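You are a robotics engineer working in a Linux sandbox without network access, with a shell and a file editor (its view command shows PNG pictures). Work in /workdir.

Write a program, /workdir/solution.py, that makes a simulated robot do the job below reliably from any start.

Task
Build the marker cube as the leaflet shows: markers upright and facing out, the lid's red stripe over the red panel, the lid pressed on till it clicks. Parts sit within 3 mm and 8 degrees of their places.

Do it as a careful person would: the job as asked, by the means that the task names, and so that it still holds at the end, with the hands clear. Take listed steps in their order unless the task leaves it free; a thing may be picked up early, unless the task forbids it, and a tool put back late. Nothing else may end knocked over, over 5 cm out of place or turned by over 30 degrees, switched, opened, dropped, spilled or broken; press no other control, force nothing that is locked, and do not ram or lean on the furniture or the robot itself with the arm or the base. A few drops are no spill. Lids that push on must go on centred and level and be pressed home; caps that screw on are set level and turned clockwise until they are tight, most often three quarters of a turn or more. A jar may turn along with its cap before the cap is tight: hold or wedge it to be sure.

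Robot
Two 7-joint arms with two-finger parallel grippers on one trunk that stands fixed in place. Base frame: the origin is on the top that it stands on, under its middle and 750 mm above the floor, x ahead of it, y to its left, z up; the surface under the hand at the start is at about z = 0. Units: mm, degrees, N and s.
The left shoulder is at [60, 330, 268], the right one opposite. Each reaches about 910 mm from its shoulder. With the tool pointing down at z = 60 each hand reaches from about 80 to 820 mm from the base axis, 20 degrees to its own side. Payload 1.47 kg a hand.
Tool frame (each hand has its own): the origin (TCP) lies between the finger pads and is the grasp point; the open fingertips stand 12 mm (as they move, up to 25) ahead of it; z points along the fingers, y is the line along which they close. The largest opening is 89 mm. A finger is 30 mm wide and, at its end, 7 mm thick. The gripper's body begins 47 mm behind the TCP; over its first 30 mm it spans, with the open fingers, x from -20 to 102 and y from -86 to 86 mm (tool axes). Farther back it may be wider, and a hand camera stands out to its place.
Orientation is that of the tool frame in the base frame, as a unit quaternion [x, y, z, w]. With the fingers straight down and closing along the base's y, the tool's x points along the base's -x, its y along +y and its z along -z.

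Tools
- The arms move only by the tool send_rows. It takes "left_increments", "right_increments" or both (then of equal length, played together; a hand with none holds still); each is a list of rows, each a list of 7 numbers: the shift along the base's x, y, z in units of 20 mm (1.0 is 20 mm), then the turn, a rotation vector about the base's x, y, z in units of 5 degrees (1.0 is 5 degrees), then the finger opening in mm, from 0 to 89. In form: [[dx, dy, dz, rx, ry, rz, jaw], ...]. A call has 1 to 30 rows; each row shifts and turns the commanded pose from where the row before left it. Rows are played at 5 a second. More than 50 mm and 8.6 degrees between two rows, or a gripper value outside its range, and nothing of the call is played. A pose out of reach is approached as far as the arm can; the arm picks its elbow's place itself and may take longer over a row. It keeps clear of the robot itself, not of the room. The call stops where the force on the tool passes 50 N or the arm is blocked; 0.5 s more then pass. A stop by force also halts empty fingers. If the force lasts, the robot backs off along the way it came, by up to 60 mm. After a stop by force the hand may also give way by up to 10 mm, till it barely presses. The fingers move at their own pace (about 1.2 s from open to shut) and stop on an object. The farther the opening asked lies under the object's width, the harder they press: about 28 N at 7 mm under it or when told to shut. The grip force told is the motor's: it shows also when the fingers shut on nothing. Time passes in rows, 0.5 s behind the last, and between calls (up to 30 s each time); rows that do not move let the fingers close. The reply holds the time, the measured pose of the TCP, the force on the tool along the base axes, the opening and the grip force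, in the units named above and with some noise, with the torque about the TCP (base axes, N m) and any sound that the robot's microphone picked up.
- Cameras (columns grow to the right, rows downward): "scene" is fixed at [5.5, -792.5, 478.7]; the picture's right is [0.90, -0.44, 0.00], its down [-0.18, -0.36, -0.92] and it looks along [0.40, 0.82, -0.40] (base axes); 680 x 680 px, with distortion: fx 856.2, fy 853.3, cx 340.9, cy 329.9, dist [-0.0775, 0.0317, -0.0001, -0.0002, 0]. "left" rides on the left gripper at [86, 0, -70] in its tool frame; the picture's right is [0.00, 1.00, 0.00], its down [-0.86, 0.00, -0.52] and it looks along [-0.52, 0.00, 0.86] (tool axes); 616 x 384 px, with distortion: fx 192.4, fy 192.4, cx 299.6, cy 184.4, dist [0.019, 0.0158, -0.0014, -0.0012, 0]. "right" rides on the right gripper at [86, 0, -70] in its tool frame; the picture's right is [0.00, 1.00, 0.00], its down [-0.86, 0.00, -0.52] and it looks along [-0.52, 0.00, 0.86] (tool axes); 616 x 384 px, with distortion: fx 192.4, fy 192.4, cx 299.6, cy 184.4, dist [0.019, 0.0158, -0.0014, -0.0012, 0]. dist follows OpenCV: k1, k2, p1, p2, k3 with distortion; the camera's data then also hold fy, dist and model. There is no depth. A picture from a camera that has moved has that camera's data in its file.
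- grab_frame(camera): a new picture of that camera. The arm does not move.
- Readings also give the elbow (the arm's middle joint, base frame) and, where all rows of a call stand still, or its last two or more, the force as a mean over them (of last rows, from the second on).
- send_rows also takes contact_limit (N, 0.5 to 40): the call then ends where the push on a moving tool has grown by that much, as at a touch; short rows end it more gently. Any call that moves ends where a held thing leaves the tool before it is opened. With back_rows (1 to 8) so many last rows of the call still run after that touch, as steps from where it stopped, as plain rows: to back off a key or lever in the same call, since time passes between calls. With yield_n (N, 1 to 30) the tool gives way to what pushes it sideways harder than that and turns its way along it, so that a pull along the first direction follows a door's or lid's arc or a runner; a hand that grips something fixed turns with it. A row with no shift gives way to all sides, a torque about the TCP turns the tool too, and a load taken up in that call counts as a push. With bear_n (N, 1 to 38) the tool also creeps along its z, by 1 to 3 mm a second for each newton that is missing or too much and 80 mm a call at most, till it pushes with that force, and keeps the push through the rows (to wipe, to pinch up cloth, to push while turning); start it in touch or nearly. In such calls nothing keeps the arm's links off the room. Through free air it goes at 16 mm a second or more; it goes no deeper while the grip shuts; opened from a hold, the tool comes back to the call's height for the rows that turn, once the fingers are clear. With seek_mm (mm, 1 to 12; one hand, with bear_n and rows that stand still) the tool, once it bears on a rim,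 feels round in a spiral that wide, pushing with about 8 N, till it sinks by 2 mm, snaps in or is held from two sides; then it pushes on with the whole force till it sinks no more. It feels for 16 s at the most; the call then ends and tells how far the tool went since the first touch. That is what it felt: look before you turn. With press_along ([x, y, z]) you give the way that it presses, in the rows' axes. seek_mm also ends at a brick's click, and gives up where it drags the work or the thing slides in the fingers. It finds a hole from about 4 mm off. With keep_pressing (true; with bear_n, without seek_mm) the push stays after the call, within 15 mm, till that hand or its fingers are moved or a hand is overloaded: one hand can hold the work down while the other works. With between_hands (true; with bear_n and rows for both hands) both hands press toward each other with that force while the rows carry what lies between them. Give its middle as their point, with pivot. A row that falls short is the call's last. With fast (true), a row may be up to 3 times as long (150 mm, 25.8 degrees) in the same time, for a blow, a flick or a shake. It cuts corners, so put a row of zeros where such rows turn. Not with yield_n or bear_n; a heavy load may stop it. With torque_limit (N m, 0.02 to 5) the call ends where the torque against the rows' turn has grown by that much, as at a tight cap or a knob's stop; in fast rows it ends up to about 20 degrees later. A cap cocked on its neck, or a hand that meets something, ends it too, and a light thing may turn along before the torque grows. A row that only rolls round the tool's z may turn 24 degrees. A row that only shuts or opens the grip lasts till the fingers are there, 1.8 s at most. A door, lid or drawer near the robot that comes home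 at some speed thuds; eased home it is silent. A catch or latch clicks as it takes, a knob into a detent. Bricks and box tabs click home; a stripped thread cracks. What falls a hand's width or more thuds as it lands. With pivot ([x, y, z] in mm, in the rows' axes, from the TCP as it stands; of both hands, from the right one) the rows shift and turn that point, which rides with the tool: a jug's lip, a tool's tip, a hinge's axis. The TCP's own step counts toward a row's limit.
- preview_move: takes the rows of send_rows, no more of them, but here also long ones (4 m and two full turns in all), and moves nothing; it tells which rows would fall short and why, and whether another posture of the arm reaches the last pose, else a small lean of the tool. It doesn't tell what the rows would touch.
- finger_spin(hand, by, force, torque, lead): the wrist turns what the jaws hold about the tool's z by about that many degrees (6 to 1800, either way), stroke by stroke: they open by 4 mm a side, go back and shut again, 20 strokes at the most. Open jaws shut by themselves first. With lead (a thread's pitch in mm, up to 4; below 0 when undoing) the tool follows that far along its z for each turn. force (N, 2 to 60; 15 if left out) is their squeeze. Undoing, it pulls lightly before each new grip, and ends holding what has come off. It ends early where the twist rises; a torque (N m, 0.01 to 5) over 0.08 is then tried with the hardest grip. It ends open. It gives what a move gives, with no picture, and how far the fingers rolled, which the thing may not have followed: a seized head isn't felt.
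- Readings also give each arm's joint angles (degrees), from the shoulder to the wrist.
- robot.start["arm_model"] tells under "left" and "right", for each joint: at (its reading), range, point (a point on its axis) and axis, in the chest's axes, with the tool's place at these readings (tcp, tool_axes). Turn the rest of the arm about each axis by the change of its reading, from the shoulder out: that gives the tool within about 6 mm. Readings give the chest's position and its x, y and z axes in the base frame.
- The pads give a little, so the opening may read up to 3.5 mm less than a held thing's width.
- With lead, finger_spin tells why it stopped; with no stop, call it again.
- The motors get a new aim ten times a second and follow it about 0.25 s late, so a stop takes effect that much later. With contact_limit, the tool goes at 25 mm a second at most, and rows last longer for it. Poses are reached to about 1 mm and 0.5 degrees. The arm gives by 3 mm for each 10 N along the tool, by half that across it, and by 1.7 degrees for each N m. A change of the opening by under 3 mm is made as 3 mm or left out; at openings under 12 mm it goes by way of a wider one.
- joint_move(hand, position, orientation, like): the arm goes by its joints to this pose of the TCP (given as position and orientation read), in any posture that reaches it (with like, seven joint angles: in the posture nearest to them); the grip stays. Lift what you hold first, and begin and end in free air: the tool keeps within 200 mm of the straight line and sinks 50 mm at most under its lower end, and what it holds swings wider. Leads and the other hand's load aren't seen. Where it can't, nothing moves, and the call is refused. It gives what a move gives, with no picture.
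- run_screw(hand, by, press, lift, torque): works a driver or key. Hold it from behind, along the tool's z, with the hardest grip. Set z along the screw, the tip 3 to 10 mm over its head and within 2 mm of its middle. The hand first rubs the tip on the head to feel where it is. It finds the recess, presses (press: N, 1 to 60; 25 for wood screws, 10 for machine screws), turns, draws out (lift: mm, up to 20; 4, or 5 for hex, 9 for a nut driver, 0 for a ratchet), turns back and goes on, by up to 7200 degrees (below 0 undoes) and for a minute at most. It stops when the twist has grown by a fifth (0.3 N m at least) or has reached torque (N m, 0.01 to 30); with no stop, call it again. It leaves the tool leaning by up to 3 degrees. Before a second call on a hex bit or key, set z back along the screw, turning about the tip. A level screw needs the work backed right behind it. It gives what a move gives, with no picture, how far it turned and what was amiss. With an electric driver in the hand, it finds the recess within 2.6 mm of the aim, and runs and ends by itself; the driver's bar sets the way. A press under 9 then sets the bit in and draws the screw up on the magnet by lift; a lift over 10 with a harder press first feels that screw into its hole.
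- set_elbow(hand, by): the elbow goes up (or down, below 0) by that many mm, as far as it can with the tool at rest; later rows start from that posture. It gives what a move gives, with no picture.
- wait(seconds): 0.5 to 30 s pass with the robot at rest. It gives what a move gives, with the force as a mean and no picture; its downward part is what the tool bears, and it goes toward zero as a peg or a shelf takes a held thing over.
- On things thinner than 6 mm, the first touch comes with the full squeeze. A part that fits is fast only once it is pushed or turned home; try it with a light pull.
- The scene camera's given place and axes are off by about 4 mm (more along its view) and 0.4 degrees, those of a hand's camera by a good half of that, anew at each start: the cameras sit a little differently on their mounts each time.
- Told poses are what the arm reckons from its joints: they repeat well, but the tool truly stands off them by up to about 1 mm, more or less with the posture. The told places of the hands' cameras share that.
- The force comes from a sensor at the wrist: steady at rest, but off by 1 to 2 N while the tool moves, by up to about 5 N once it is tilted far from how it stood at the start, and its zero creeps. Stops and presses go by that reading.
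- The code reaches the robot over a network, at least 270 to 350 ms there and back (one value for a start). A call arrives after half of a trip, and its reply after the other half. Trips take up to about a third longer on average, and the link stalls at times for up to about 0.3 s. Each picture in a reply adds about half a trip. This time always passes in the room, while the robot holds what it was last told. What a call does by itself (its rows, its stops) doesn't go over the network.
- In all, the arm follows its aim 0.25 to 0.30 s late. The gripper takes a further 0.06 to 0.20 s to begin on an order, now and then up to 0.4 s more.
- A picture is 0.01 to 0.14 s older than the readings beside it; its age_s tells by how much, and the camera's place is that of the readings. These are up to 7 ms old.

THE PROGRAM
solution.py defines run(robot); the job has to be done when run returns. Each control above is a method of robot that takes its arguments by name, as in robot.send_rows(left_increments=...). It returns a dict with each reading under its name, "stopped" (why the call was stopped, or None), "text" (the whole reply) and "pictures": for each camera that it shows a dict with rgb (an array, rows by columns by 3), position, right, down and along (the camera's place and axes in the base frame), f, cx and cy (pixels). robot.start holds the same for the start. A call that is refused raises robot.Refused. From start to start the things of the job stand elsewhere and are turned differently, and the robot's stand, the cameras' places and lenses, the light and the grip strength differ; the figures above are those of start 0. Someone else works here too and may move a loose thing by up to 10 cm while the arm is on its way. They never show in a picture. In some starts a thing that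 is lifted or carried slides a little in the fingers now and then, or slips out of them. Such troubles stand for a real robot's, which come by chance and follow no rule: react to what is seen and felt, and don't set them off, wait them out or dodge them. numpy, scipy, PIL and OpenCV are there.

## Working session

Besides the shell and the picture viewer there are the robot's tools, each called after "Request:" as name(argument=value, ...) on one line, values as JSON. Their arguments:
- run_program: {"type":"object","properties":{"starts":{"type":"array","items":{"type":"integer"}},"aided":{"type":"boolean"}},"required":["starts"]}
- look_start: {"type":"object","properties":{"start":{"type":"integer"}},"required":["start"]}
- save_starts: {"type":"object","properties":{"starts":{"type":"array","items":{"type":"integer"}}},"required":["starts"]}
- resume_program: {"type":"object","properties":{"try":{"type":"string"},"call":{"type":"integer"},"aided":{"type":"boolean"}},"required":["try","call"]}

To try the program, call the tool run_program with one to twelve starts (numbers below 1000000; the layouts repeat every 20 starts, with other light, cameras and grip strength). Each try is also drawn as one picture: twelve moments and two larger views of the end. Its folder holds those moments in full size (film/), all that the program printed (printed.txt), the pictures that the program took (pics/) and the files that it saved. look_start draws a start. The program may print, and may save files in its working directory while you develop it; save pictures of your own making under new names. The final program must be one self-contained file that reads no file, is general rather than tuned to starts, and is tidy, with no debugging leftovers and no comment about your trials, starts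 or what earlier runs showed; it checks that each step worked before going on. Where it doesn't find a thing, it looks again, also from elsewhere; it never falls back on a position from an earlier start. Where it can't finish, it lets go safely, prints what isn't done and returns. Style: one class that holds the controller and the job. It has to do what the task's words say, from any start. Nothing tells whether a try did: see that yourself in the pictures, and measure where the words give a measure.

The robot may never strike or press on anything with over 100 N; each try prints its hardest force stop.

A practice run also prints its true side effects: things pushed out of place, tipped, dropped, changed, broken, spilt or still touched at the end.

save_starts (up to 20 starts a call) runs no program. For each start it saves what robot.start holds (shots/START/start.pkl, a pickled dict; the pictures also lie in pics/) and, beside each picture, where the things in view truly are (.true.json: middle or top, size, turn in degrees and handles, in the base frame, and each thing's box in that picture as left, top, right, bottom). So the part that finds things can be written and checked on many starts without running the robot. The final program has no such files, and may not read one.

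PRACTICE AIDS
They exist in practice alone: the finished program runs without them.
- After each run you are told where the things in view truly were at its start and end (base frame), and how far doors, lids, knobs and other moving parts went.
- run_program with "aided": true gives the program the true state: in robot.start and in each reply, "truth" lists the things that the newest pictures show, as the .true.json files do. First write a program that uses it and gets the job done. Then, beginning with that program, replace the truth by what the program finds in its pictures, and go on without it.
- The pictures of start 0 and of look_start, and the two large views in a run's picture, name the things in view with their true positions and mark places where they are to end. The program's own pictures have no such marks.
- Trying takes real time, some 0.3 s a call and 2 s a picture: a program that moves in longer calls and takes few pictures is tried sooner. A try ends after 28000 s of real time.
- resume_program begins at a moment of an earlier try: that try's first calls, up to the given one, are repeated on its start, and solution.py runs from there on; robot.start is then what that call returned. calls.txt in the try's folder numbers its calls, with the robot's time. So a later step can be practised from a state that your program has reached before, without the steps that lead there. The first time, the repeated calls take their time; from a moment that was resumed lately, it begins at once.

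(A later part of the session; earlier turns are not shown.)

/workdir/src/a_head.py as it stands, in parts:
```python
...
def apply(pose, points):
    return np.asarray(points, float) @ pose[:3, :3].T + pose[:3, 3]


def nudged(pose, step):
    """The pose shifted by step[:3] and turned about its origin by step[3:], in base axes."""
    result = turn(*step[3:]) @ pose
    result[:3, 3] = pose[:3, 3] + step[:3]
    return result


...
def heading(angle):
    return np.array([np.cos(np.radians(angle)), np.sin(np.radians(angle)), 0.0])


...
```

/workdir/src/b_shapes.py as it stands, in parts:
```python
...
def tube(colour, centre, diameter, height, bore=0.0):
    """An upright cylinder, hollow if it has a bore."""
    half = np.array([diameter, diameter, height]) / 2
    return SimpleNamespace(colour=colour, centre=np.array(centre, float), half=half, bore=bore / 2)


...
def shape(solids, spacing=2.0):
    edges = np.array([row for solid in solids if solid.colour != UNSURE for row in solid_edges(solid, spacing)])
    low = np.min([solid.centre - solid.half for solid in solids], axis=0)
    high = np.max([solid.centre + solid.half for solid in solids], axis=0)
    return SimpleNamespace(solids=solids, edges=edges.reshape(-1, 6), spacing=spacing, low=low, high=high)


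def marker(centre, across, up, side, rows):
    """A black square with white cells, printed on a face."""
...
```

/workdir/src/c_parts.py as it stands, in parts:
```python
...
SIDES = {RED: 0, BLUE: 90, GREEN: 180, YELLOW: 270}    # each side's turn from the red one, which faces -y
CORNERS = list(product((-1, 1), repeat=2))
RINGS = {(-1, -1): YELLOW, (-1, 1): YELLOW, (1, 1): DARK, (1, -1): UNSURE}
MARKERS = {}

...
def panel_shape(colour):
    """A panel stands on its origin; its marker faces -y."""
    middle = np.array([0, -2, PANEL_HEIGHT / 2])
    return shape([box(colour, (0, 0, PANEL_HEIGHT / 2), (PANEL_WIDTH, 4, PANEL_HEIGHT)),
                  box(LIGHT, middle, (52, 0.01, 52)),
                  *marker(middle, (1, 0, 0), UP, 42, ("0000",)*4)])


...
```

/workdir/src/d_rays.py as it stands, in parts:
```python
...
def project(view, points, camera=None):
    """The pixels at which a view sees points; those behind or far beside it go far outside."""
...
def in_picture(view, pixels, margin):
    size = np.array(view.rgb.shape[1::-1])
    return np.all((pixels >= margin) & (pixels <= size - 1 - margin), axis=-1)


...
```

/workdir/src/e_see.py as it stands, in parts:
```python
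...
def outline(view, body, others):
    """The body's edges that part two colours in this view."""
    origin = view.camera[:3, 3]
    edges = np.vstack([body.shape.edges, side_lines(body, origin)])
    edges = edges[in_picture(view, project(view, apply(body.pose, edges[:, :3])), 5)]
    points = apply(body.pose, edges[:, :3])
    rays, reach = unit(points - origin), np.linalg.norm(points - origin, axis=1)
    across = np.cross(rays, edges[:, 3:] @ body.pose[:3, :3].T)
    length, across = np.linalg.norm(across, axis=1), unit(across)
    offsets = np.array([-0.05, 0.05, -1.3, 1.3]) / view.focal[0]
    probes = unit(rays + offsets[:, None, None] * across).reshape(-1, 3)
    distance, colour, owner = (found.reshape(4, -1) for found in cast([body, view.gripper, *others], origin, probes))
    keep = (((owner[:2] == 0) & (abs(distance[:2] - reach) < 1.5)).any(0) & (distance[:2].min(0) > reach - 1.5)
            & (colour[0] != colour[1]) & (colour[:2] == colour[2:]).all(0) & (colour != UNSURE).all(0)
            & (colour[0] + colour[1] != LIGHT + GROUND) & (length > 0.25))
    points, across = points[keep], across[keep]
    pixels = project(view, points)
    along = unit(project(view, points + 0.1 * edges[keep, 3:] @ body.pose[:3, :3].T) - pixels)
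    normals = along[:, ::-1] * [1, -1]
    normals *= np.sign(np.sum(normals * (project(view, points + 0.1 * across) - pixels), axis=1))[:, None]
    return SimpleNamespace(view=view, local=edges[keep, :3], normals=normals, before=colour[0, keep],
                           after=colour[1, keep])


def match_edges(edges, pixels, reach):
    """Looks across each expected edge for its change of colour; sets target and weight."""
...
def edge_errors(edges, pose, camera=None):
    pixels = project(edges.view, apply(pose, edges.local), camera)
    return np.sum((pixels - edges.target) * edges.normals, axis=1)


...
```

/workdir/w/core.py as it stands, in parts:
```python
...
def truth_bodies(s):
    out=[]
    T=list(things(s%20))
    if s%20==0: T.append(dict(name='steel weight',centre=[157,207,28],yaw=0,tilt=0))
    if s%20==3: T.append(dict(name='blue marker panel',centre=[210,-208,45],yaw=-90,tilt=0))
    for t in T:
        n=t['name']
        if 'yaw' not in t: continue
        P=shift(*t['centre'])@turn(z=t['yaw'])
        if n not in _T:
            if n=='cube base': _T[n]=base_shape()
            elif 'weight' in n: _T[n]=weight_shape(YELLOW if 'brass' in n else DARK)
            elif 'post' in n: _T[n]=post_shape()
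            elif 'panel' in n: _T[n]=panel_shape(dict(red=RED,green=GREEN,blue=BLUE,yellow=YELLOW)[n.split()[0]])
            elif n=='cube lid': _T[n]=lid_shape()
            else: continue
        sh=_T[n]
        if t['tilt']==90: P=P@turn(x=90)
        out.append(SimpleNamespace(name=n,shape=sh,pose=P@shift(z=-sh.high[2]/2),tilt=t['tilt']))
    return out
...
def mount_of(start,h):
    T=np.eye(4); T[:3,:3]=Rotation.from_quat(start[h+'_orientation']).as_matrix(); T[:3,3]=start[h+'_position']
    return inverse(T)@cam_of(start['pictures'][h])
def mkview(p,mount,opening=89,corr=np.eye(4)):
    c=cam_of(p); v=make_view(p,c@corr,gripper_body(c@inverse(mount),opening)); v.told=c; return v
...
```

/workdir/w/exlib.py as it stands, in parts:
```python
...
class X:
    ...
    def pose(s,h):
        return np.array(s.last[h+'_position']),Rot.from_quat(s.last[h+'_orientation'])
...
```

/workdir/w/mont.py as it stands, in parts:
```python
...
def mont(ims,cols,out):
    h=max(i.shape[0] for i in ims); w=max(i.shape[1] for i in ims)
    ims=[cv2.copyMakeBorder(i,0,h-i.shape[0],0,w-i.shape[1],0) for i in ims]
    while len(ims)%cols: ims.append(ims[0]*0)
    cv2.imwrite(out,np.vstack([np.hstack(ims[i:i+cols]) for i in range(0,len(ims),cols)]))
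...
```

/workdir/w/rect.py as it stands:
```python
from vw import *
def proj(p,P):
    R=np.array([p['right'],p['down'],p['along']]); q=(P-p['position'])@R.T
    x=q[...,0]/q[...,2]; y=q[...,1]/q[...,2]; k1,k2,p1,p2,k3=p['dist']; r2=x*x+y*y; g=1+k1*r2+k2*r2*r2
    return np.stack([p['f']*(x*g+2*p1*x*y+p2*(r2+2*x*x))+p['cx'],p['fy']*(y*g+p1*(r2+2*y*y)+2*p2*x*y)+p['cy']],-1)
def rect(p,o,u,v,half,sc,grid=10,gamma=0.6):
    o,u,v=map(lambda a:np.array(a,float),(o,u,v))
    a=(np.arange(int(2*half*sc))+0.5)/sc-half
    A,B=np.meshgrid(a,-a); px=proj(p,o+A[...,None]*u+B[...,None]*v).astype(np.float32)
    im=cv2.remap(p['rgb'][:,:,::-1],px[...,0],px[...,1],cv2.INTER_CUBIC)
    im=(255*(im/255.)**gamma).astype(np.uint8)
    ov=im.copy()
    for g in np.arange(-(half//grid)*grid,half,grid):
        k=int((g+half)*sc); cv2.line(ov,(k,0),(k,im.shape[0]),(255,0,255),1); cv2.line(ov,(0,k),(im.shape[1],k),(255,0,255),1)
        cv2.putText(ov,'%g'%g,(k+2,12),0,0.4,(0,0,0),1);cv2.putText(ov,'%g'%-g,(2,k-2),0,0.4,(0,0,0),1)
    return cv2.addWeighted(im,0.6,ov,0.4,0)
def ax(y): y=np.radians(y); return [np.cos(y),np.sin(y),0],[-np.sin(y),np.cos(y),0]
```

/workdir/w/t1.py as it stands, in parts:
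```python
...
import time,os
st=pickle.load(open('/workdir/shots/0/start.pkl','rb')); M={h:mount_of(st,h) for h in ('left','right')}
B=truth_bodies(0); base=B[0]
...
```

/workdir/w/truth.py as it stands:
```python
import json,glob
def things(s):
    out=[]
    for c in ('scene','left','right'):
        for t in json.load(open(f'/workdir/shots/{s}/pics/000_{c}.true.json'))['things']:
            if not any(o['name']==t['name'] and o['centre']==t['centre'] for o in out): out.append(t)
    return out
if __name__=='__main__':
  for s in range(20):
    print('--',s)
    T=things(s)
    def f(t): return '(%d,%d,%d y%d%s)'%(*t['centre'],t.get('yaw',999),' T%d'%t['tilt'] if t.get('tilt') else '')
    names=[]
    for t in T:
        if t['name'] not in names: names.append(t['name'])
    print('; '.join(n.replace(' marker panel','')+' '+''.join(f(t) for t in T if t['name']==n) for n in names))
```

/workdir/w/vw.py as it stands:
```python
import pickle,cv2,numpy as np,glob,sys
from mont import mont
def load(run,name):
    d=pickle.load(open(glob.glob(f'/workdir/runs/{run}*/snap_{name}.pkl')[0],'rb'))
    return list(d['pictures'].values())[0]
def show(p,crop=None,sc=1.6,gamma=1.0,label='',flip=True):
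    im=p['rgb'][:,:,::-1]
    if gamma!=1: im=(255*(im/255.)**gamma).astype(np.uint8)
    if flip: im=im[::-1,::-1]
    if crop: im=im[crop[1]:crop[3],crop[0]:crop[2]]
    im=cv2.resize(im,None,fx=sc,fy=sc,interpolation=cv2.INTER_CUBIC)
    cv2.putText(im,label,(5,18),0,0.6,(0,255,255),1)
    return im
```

View /workdir/w/a.png

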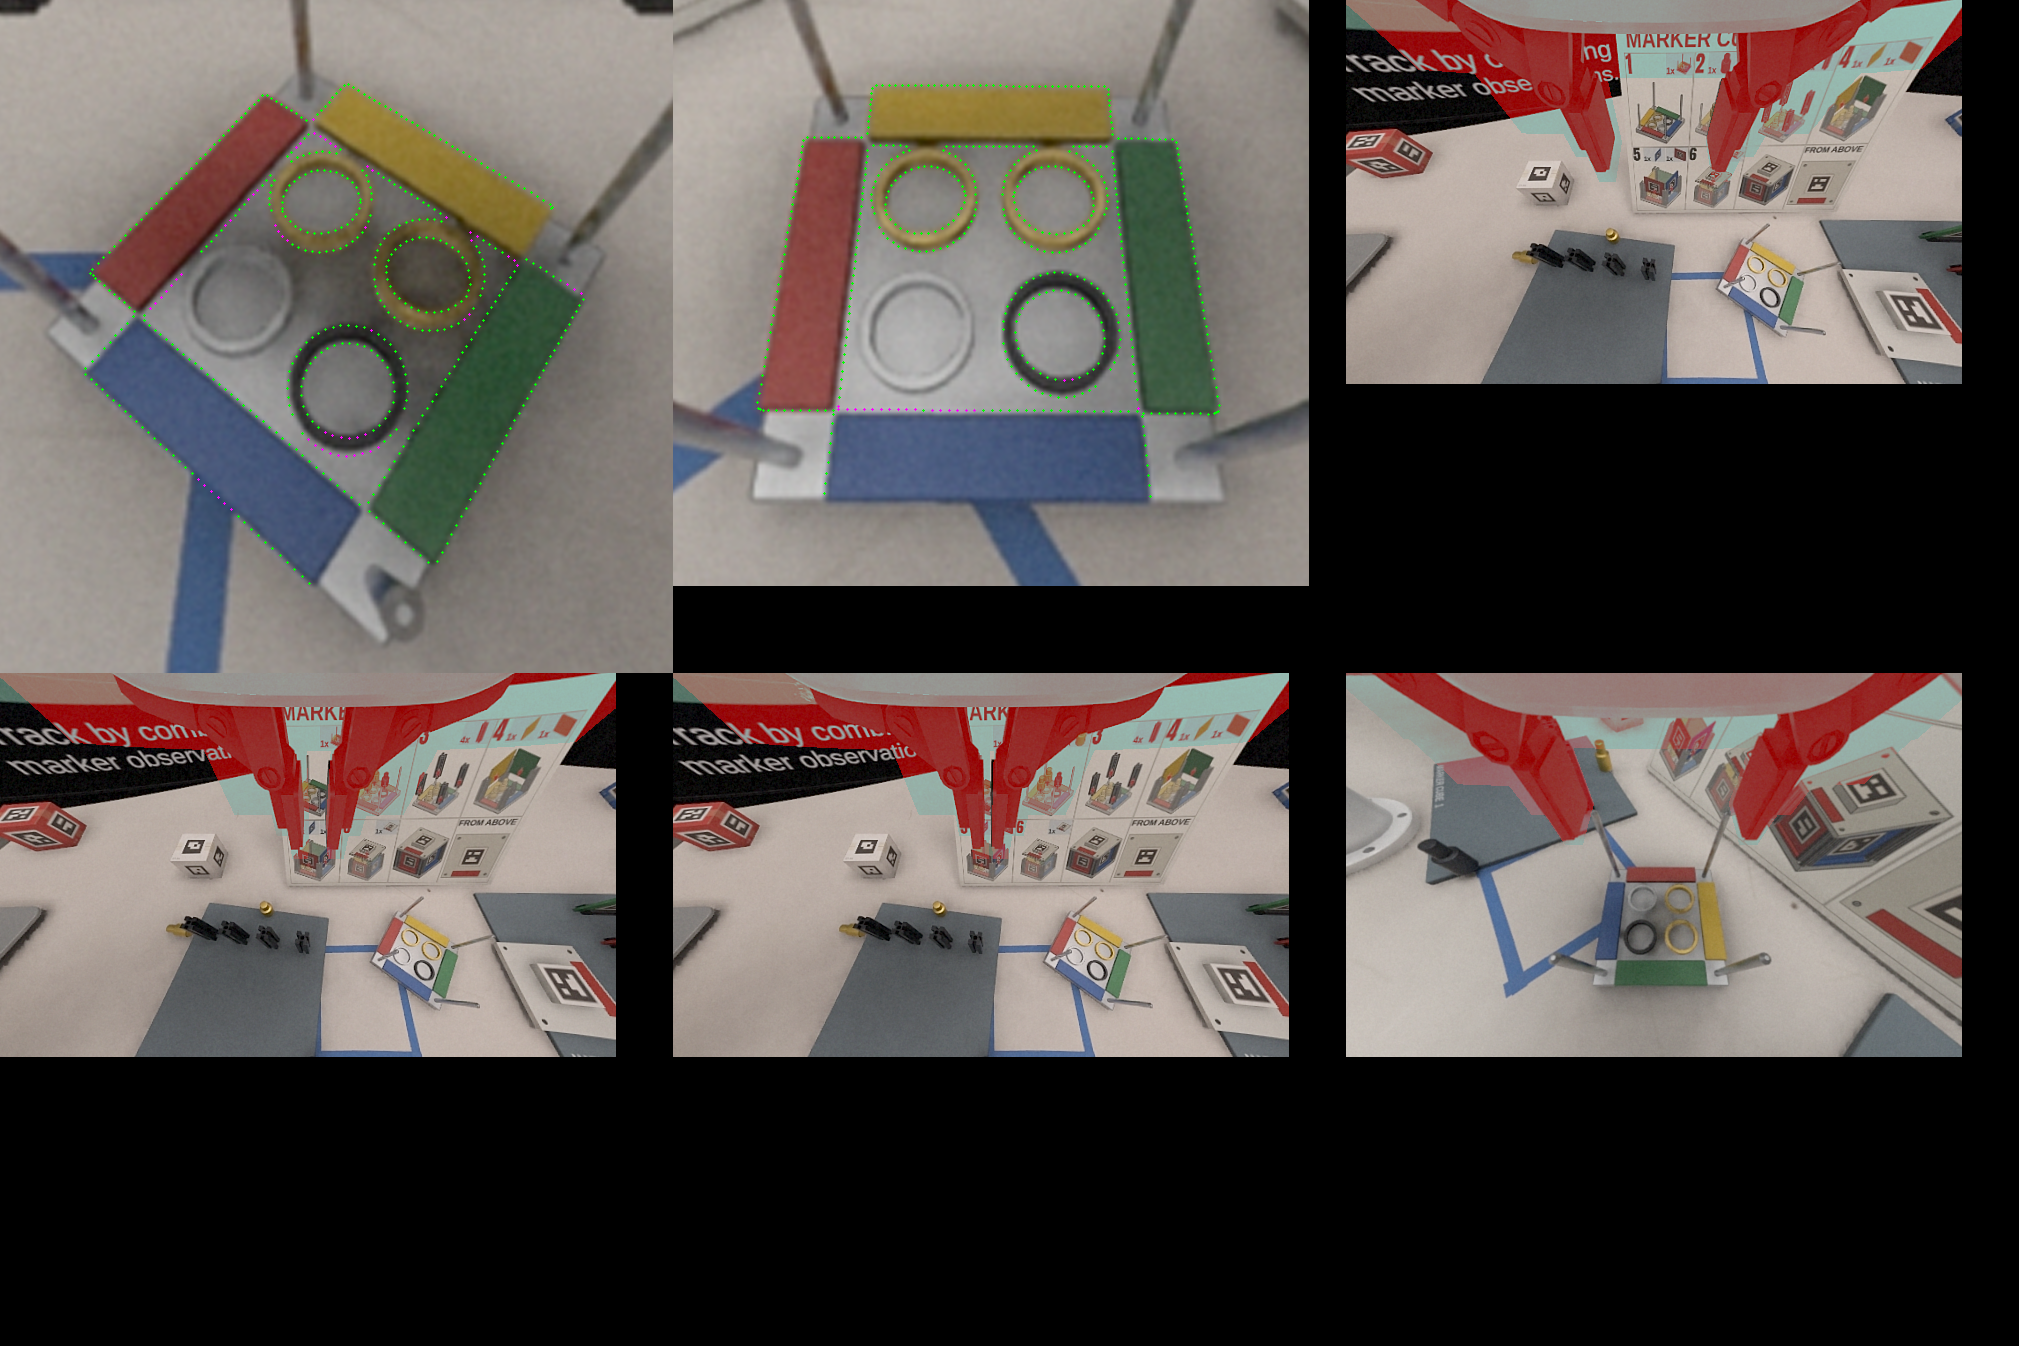

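```bash
cd /workdir
cd w; python3 -c "
from rect import *
p=load('002','10'); q=load('002','9');r=load('004_start25','R3')
print(load('003','pan_-180')['position'])
ims=[rect(p,[x-2-3,-308+1,45+3],[0,-1,0],[0,0,1],45,4) for x in (210,265)]+[rect(load('002','11'),[x-2-3,-308+1,45+3],[0,-1,0],[0,0,1],45,4) for x in (320,375)]
ims+=[rect(load('003','pan_-180'),[x+2+3,-308-1,45+3],[0,1,0],[0,0,1],45,4) for x in (320,375)]
ims+=[show(load('002','3'),(320,110,410,230),3,0.6),show(load('002','2'),(430,110,560,240),2.8,.6)]
for s in (8,10,17,2):
    d=pickle.load(open(f'../shots/{s}/start.pkl','rb'))['pictures']['scene']
    import truth
    t=[t for t in truth.things(s) if t['name'].split()[0]=={8:'green',10:'red',17:'yellow',2:'blue'}[s]][0]['centre']
    ims.append(rect(d,[t[0]-2,t[1],45],[0,-1,0],[0,0,1],45,4))
mont(ims,4,'a.png')
"
```

```text
[ 410.1 -308.6  199.8]
```

View /workdir/w/a.png

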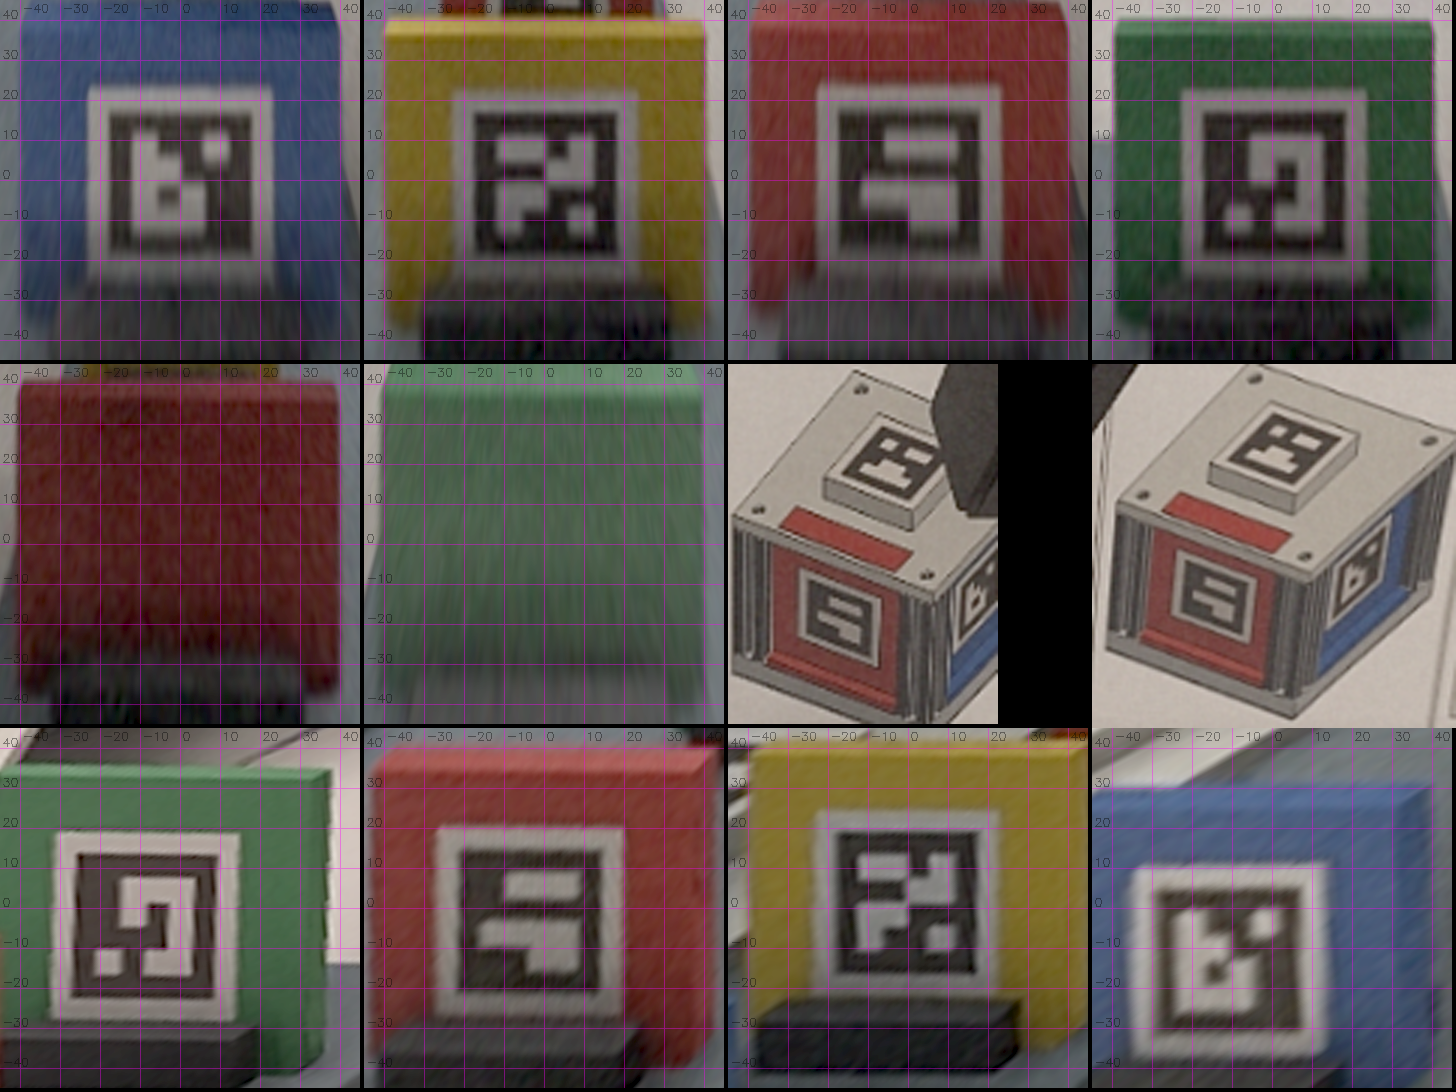

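```bash
cd /workdir/src; python3 - <<'E'
s=open('c_parts.py').read()
s=s.replace('MARKERS = {}','''MARKERS = {RED: ("0111", "0000", "1111", "0011"), GREEN: ("0111", "0101", "0001", "1011"),
           BLUE: ("1001", "1100", "1010", "1110"), YELLOW: ("1101", "0011", "1100", "1001")}''')
s=s.replace('(52, 0.01, 52)','(46, 0.01, 46)').replace('42, ("0000",)*4','36, MARKERS[colour]')
open('c_parts.py','w').write(s)
s=open('e_see.py').read()
s=s.replace("""    edges = edges[in_picture(view, project(view, apply(body.pose, edges[:, :3])), 5)]
""","""    edges = edges[in_picture(view, project(view, apply(body.pose, edges[:, :3])), 5)]
""")
open('e_see.py','w').write(s)
E
cd ../w; cat > dims.py <<'E'
from core import *
import os,sys
from scipy.optimize import least_squares
st=pickle.load(open('/workdir/shots/0/start.pkl','rb')); M={h:mount_of(st,h) for h in ('left','right')}
B=truth_bodies(0)
D0=dict(deck=14,sill=18,sl=73.5,sw=18,sp=46,rp=18.5,ro=29.4,ri=23.4,rh=4,lp=9,ls=-44,lsw=64,lsh=16,lm=38.4,lh=6,lhp=46,pw=46,pm=36,pz=37,pwid=82,wb=26,wk=14,wd=22,pc=5.9,pb=6.2)
def shapes(D):
    g=SimpleNamespace(**D); S={}
    so=[box(LIGHT,(0,0,g.deck/2),(110,110,g.deck))]
    for colour,side in SIDES.items(): so.append(box(colour,g.sp*heading(side-90)+UP*(g.deck+g.sill)/2,(*((g.sw,g.sl) if side%180 else (g.sl,g.sw)),g.sill-g.deck)))
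    for (x,y),c in RINGS.items():
        so.append(tube(c,(x*g.rp,y*g.rp,g.deck+g.rh/2),g.ro,g.rh,g.ri)); so.append(tube(UNSURE,(x*46,y*46,57),5,90))
    S['cube base']=so
    S['cube lid']=[box(LIGHT,(0,0,g.lp/2),(110,110,g.lp)),box(LIGHT,(0,0,10.5),(48,48,21)),box(RED,(0,g.ls,g.lp),(g.lsw,g.lsh,.02)),*marker(UP*21,(1,0,0),(0,1,0),g.lm,("1011","0000","0110","1111"))]+[tube(DARK,(x*g.lhp,y*g.lhp,g.lp),g.lh,.02) for x,y in CORNERS]
    for n,c in dict(red=RED,green=GREEN,blue=BLUE,yellow=YELLOW).items():
        m=np.array([0,-2,g.pz]); S[n+' marker panel']=[box(c,(0,0,37),(g.pwid,4,74)),box(LIGHT,m,(g.pw,.01,g.pw)),*marker(m,(1,0,0),UP,g.pm,MARKERS[c]),box(UNSURE,(0,0,7),(62,18,14))]
    for n,c in (('brass',YELLOW),('steel',DARK)): S[n+' weight']=[tube(c,(0,0,g.wb/2),g.wd,g.wb),tube(c,(0,0,20+g.wb/2),g.wk,40-g.wb)]
    S['corner post']=[box(DARK,(x*g.pc,y*g.pc,40),(g.pb,g.pb,80)) for x,y in CORNERS]+[box(DARK,(0,0,40),(8.7,8.7,80))]
    return S
def attach(solids,P):
    # solid index and normalised coords of each point
    idx=np.full(len(P),-1); U=np.zeros((len(P),3)); inner=np.zeros(len(P),bool)
    for i,s in enumerate(solids):
        d=P-s.centre
        if s.bore is None:
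            on=(np.all(abs(d)<=s.half+1e-6,1))&((abs(abs(d)-s.half)<1e-6).sum(1)+(s.half<.2).sum()>=2); u=d/s.half; inn=np.zeros(len(P),bool)
        else:
            r=np.hypot(d[:,0],d[:,1]); inn=abs(r-s.bore)<1e-6; on=((abs(r-s.half[0])<1e-6)|inn)&(abs(d[:,2])<=s.half[2]+1e-6); u=np.c_[d[:,:2]/np.maximum(r,1e-9)[:,None],d[:,2]/s.half[2]]
        idx[on]=i; U[on]=u[on]; inner[on]=inn[on]
    assert (idx>=0).all()
    return idx,U,inner
def place(solids,att):
    idx,U,inner=att; C=np.array([s.centre for s in solids])[idx]; H=np.array([s.half for s in solids])[idx].copy(); bo=np.array([s.bore or 0 for s in solids])[idx]
    H[inner,0]=bo[inner]; H[inner,1]=bo[inner]; return C+U*H
V=[]
for f in sorted(glob.glob('/workdir/runs/003*/snap_*'))+[f'/workdir/runs/002_start0/snap_{i}.pkl' for i in range(7,15)]+glob.glob('/workdir/runs/004_start0/snap_*'):
    if 'jaw' in f or 'lying1' in f or 'bl_-126' in f or 'bl_-171' in f: continue
    d=pickle.load(open(f,'rb'))['pictures']; h=list(d)[0]
    if h!=sys.argv[1]: continue
    v=mkview(d[h],M[h]); v.name=f.split('/')[-2][:3]+f.split('snap_')[1][:-4]; V.append(v)
keys=list(D0); nb=len(B); nv=len(V)
x=np.zeros(6+3*nb+len(keys)+6*nv); x[:3]=0
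sig=np.r_[[4]*3,[.5]*3,[1,1,1]*nb,[2]*len(keys),([.3]*3+[.06]*3)*nv]
def unpack(x):
    D={k:D0[k]+x[6+3*nb+i] for i,k in enumerate(keys)}
    poses=[nudged(b.pose,np.r_[x[6+3*i:8+3*i],0,0,0,x[8+3*i]]) for i,b in enumerate(B)]
    o=6+3*nb+len(keys)
    return D,poses,[nudged(v.told@nudged(np.eye(4),x[:6]),x[o+6*j:o+6*j+6]) for j,v in enumerate(V)]
for it,reach in enumerate((5,3,2,1.5,1.5)):
    D,poses,cams=unpack(x); S=shapes(D); SH={k:shape(s,3) for k,s in S.items()}
    bodies=[SimpleNamespace(name=b.name,shape=SH[b.name],pose=p) for b,p in zip(B,poses)]; T=[]
    for j,v in enumerate(V):
        v.camera=cams[j]
        for i,b in enumerate(bodies):
            if np.linalg.norm(b.pose[:3,3]-v.camera[:3,3])>300: continue
            e=outline(v,b,[o for o in bodies if o is not b])
            if len(e.local)<10: continue
            match_edges(e,project(v,apply(b.pose,e.local)),reach); e.att=attach(S[b.name],e.local); T.append((j,i,e))
    def errs(x,only=None):
        D,poses,cams=unpack(x); S=shapes(D); out=[]
        for j,i,e in T:
            e.local=place(S[B[i].name],e.att); out.append(edge_errors(e,poses[i],cams[j]))
        return np.concatenate(out)
    W=np.concatenate([e.weight for _,_,e in T]); vi=np.concatenate([np.full(len(e.local),j) for j,_,e in T])
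    r=errs(x); o=6+3*nb+len(keys); J=np.zeros((len(r),len(x)))
    for k in range(o): d=np.zeros(len(x)); d[k]=.01; J[:,k]=(errs(x+d)-r)/.01
    for k in range(6):
        d=np.zeros(len(x)); d[o+k::6]=.01; J[np.arange(len(r)),o+6*vi+k]=(errs(x+d)-r)/.01
    dx=np.zeros(len(x))
    for _ in range(6):
        rr=r+J@dx; w=W/(1+(rr/(.5*reach))**2)**2; dx=-np.linalg.solve(J.T*w@J+np.diag(1/sig**2),J.T*w@r+x/sig**2)
    x=x+dx; print('rms',np.sqrt(np.average((r+J@dx)**2,weights=w)),len(r))
print('cam',x[:6]); D,poses,cams=unpack(x); print({k:round(v,2) for k,v in D.items()})
print([ (b.name[:8],x[6+3*i:9+3*i].round(1).tolist()) for i,b in enumerate(B)])
for j,v in enumerate(V): print(v.name,x[o+6*j:o+6*j+6],end='; ')
E
python3 dims.py right; echo; python3 dims.py left
```

```text
rms 0.36525813713032984 16748
rms 0.23846691981517398 16388
rms 0.21331284144568569 16435
rms 0.1955617263193979 16457
rms 0.19558891726590583 16460
cam [-1.54  0.64  2.74 -0.31  0.2  -0.14]
{'deck': np.float64(15.05), 'sill': np.float64(18.76), 'sl': np.float64(73.01), 'sw': np.float64(17.81), 'sp': np.float64(46.06), 'rp': np.float64(18.02), 'ro': np.float64(28.7), 'ri': np.float64(22.85), 'rh': np.float64(6.12), 'lp': np.float64(7.87), 'ls': np.float64(-44.03), 'lsw': np.float64(63.96), 'lsh': np.float64(15.95), 'lm': np.float64(37.42), 'lh': np.float64(5.32), 'lhp': np.float64(46.0), 'pw': np.float64(46.52), 'pm': np.float64(35.88), 'pz': np.float64(37.03), 'pwid': np.float64(80.91), 'wb': np.float64(25.14), 'wk': np.float64(14.0), 'wd': np.float64(21.13), 'pc': np.float64(5.8), 'pb': np.float64(5.99)}
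[('cube bas', [-0.1, 0.1, -0.1]), ('brass we', [0.0, 0.0, 0.0]), ('brass we', [0.0, 0.0, 0.0]), ('corner p', [0.0, 0.0, 0.0]), ('corner p', [0.0, 0.0, 0.0]), ('corner p', [0.0, 0.0, 0.0]), ('corner p', [0.2, 0.4, -0.5]), ('red mark', [0.3, -0.4, 0.0]), ('blue mar', [0.3, -0.2, -0.1]), ('green ma', [0.5, -0.4, 0.0]), ('yellow m', [0.3, -0.3, 0.0]), ('cube lid', [0.4, -0.1, -0.1]), ('steel we', [-0.0, 0.2, 0.0])]
003br_-126_27 [ 0.01  0.01 -0.08  0.   -0.01 -0.01]; 003br_-126_29 [ 0.07 -0.01 -0.07 -0.   -0.01 -0.01]; 003br_-171_28 [ 0.09 -0.12  0.23 -0.05  0.02 -0.04]; 003br_-36_25 [-0.04 -0.04  0.13 -0.04  0.    0.04]; 003br_-60_30 [ 0.03  0.03  0.04  0.   -0.01  0.  ]; 003br_-81_26 [-0.02 -0.19  0.12 -0.03  0.   -0.01]; 003br_0_24 [ 0.   -0.06 -0.11 -0.01 -0.    0.01]; 003br_0_31 [ 0.05  0.05  0.06 -0.   -0.02  0.03]; 003br_30_32 [ 0.03  0.12  0.    0.01 -0.01  0.02]; 003br_54_33 [-0.06 -0.07  0.04 -0.01  0.01  0.01]; 003lid_-135 [ 0.04 -0.01 -0.04 -0.    0.02 -0.01]; 003lid_-180 [-0.17 -0.19 -0.3  -0.05  0.01 -0.04]; 003lid_-45 [ 0.03 -0.05 -0.22 -0.03 -0.   -0.  ]; 003lid_-90 [-0.12 -0.07 -0.14 -0.    0.01 -0.01]; 003lid_0 [ 0.03 -0.07 -0.19  0.01  0.03 -0.  ]; 003lid_a [-0.03 -0.08 -0.05 -0.    0.02 -0.  ]; 003lid_b [-0.1  -0.19 -0.14  0.01  0.02  0.  ]; 003pan_-135 [-0.13  0.16  0.25  0.03  0.04  0.01]; 003pan_-180 [ 0.1   0.13 -0.04  0.06  0.02  0.01]; 003pan_-45 [-0.16  0.05 -0.07  0.    0.02  0.  ]; 003pan_-90 [-0.1   0.05 -0.05  0.02  0.01 -0.02]; 003pan_0 [-0.01  0.19  0.05  0.05  0.03 -0.01]; 0027 [-0.    0.01  0.07 -0.05 -0.01  0.03]; 0028 [ 0.12  0.17  0.18 -0.03 -0.01  0.  ]; 0029 [ 0.03  0.01 -0.09  0.    0.    0.03]; 00210 [ 0.17 -0.06  0.01  0.04 -0.02 -0.03]; 00211 [-0.01 -0.03  0.22  0.02  0.01  0.01]; 004R1 [ 0.04  0.23  0.02  0.04 -0.01 -0.  ]; 004R3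 [ 0.   -0.06  0.07 -0.    0.   -0.03]; 004R2 [-0.04  0.14  0.09  0.03  0.    0.01]; 004R0 [0. 0. 0. 0. 0. 0.]; 
rms 0.3267639537828394 7387
rms 0.2425217952463103 7089
rms 0.21790142090897457 7085
rms 0.198230373377217 7088
rms 0.1979926661917524 7092
cam [-0.55 -1.91  2.71  0.04 -0.1   0.09]
{'deck': np.float64(14.76), 'sill': np.float64(18.5), 'sl': np.float64(72.96), 'sw': np.float64(17.81), 'sp': np.float64(45.95), 'rp': np.float64(17.92), 'ro': np.float64(28.52), 'ri': np.float64(22.91), 'rh': np.float64(6.05), 'lp': np.float64(7.93), 'ls': np.float64(-44.18), 'lsw': np.float64(63.88), 'lsh': np.float64(15.91), 'lm': np.float64(37.42), 'lh': np.float64(5.55), 'lhp': np.float64(45.87), 'pw': np.float64(46.0), 'pm': np.float64(36.0), 'pz': np.float64(37.0), 'pwid': np.float64(82.0), 'wb': np.float64(24.1), 'wk': np.float64(13.17), 'wd': np.float64(21.2), 'pc': np.float64(5.79), 'pb': np.float64(6.16)}
[('cube bas', [-0.5, 1.1, -0.1]), ('brass we', [-0.3, 0.8, -0.0]), ('brass we', [-0.8, 0.5, -0.2]), ('corner p', [-0.5, 0.7, -0.2]), ('corner p', [-0.5, 1.3, -0.5]), ('corner p', [-0.4, 0.9, -0.5]), ('corner p', [-0.3, 0.6, -0.5]), ('red mark', [0.0, 0.0, 0.0]), ('blue mar', [0.0, 0.0, 0.0]), ('green ma', [0.0, 0.0, 0.0]), ('yellow m', [0.0, 0.0, 0.0]), ('cube lid', [-0.0, 1.6, -0.2]), ('steel we', [0.1, 0.5, -0.0])]
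003bl_-36_1 [-0.07  0.25 -0.14  0.02  0.02  0.01]; 003bl_-60_6 [-0.   -0.03 -0.1   0.    0.   -0.  ]; 003bl_-81_2 [ 0.11 -0.08 -0.12 -0.   -0.01 -0.01]; 003bl_0_0 [-0.16  0.14 -0.22  0.02  0.03 -0.02]; 003bl_0_7 [-0.02 -0.11  0.12 -0.03  0.    0.01]; 003bl_30_8 [ 0.1  -0.14  0.1  -0.03 -0.02 -0.  ]; 003bl_54_9 [ 0.03 -0.21  0.03 -0.02 -0.01  0.01]; 003bl_far [ 0.02 -0.    0.21 -0.01 -0.02  0.01]; 003bl_top0 [-0.01 -0.03  0.05 -0.   -0.   -0.  ]; 003bl_top1 [ 0.06 -0.07  0.06 -0.02  0.    0.  ]; 003bl_top2 [ 0.   -0.04  0.21 -0.01 -0.    0.02]; 003lying0 [ 0.11  0.07 -0.07  0.01 -0.01  0.02]; 003post_top0 [ 0.14  0.06  0.12 -0.02 -0.04 -0.01]; 003post_top1 [ 0.16 -0.04 -0.15 -0.02 -0.01 -0.03]; 00212 [ 0.05 -0.18  0.06  0.01 -0.02 -0.01]; 00213 [-0.14 -0.09 -0.22  0.05  0.03 -0.01]; 00214 [0. 0. 0. 0. 0. 0.]; 004L1 [-0.06 -0.02  0.01 -0.    0.01  0.  ]; 004L2 [-0.04 -0.2   0.03 -0.03  0.01 -0.  ]; 004L0 [0. 0. 0. 0. 0. 0.]; 
```

```bash
cd /workdir; ls; wc -l src/* w/*.py
```

```text
pics
runs
shots
solution.py
src
start0
w
   87 src/a_head.py
   59 src/b_shapes.py
   55 src/c_parts.py
   79 src/d_rays.py
  163 src/e_see.py
   18 src/f_grip.py
   51 w/core.py
   21 w/cstat.py
   75 w/dims.py
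   41 w/e1.py
   43 w/e2.py
   30 w/e3.py
   19 w/e4.py
   32 w/exlib.py
   16 w/mont.py
   17 w/rect.py
   14 w/t1.py
   16 w/truth.py
   13 w/vw.py
  849 total
```

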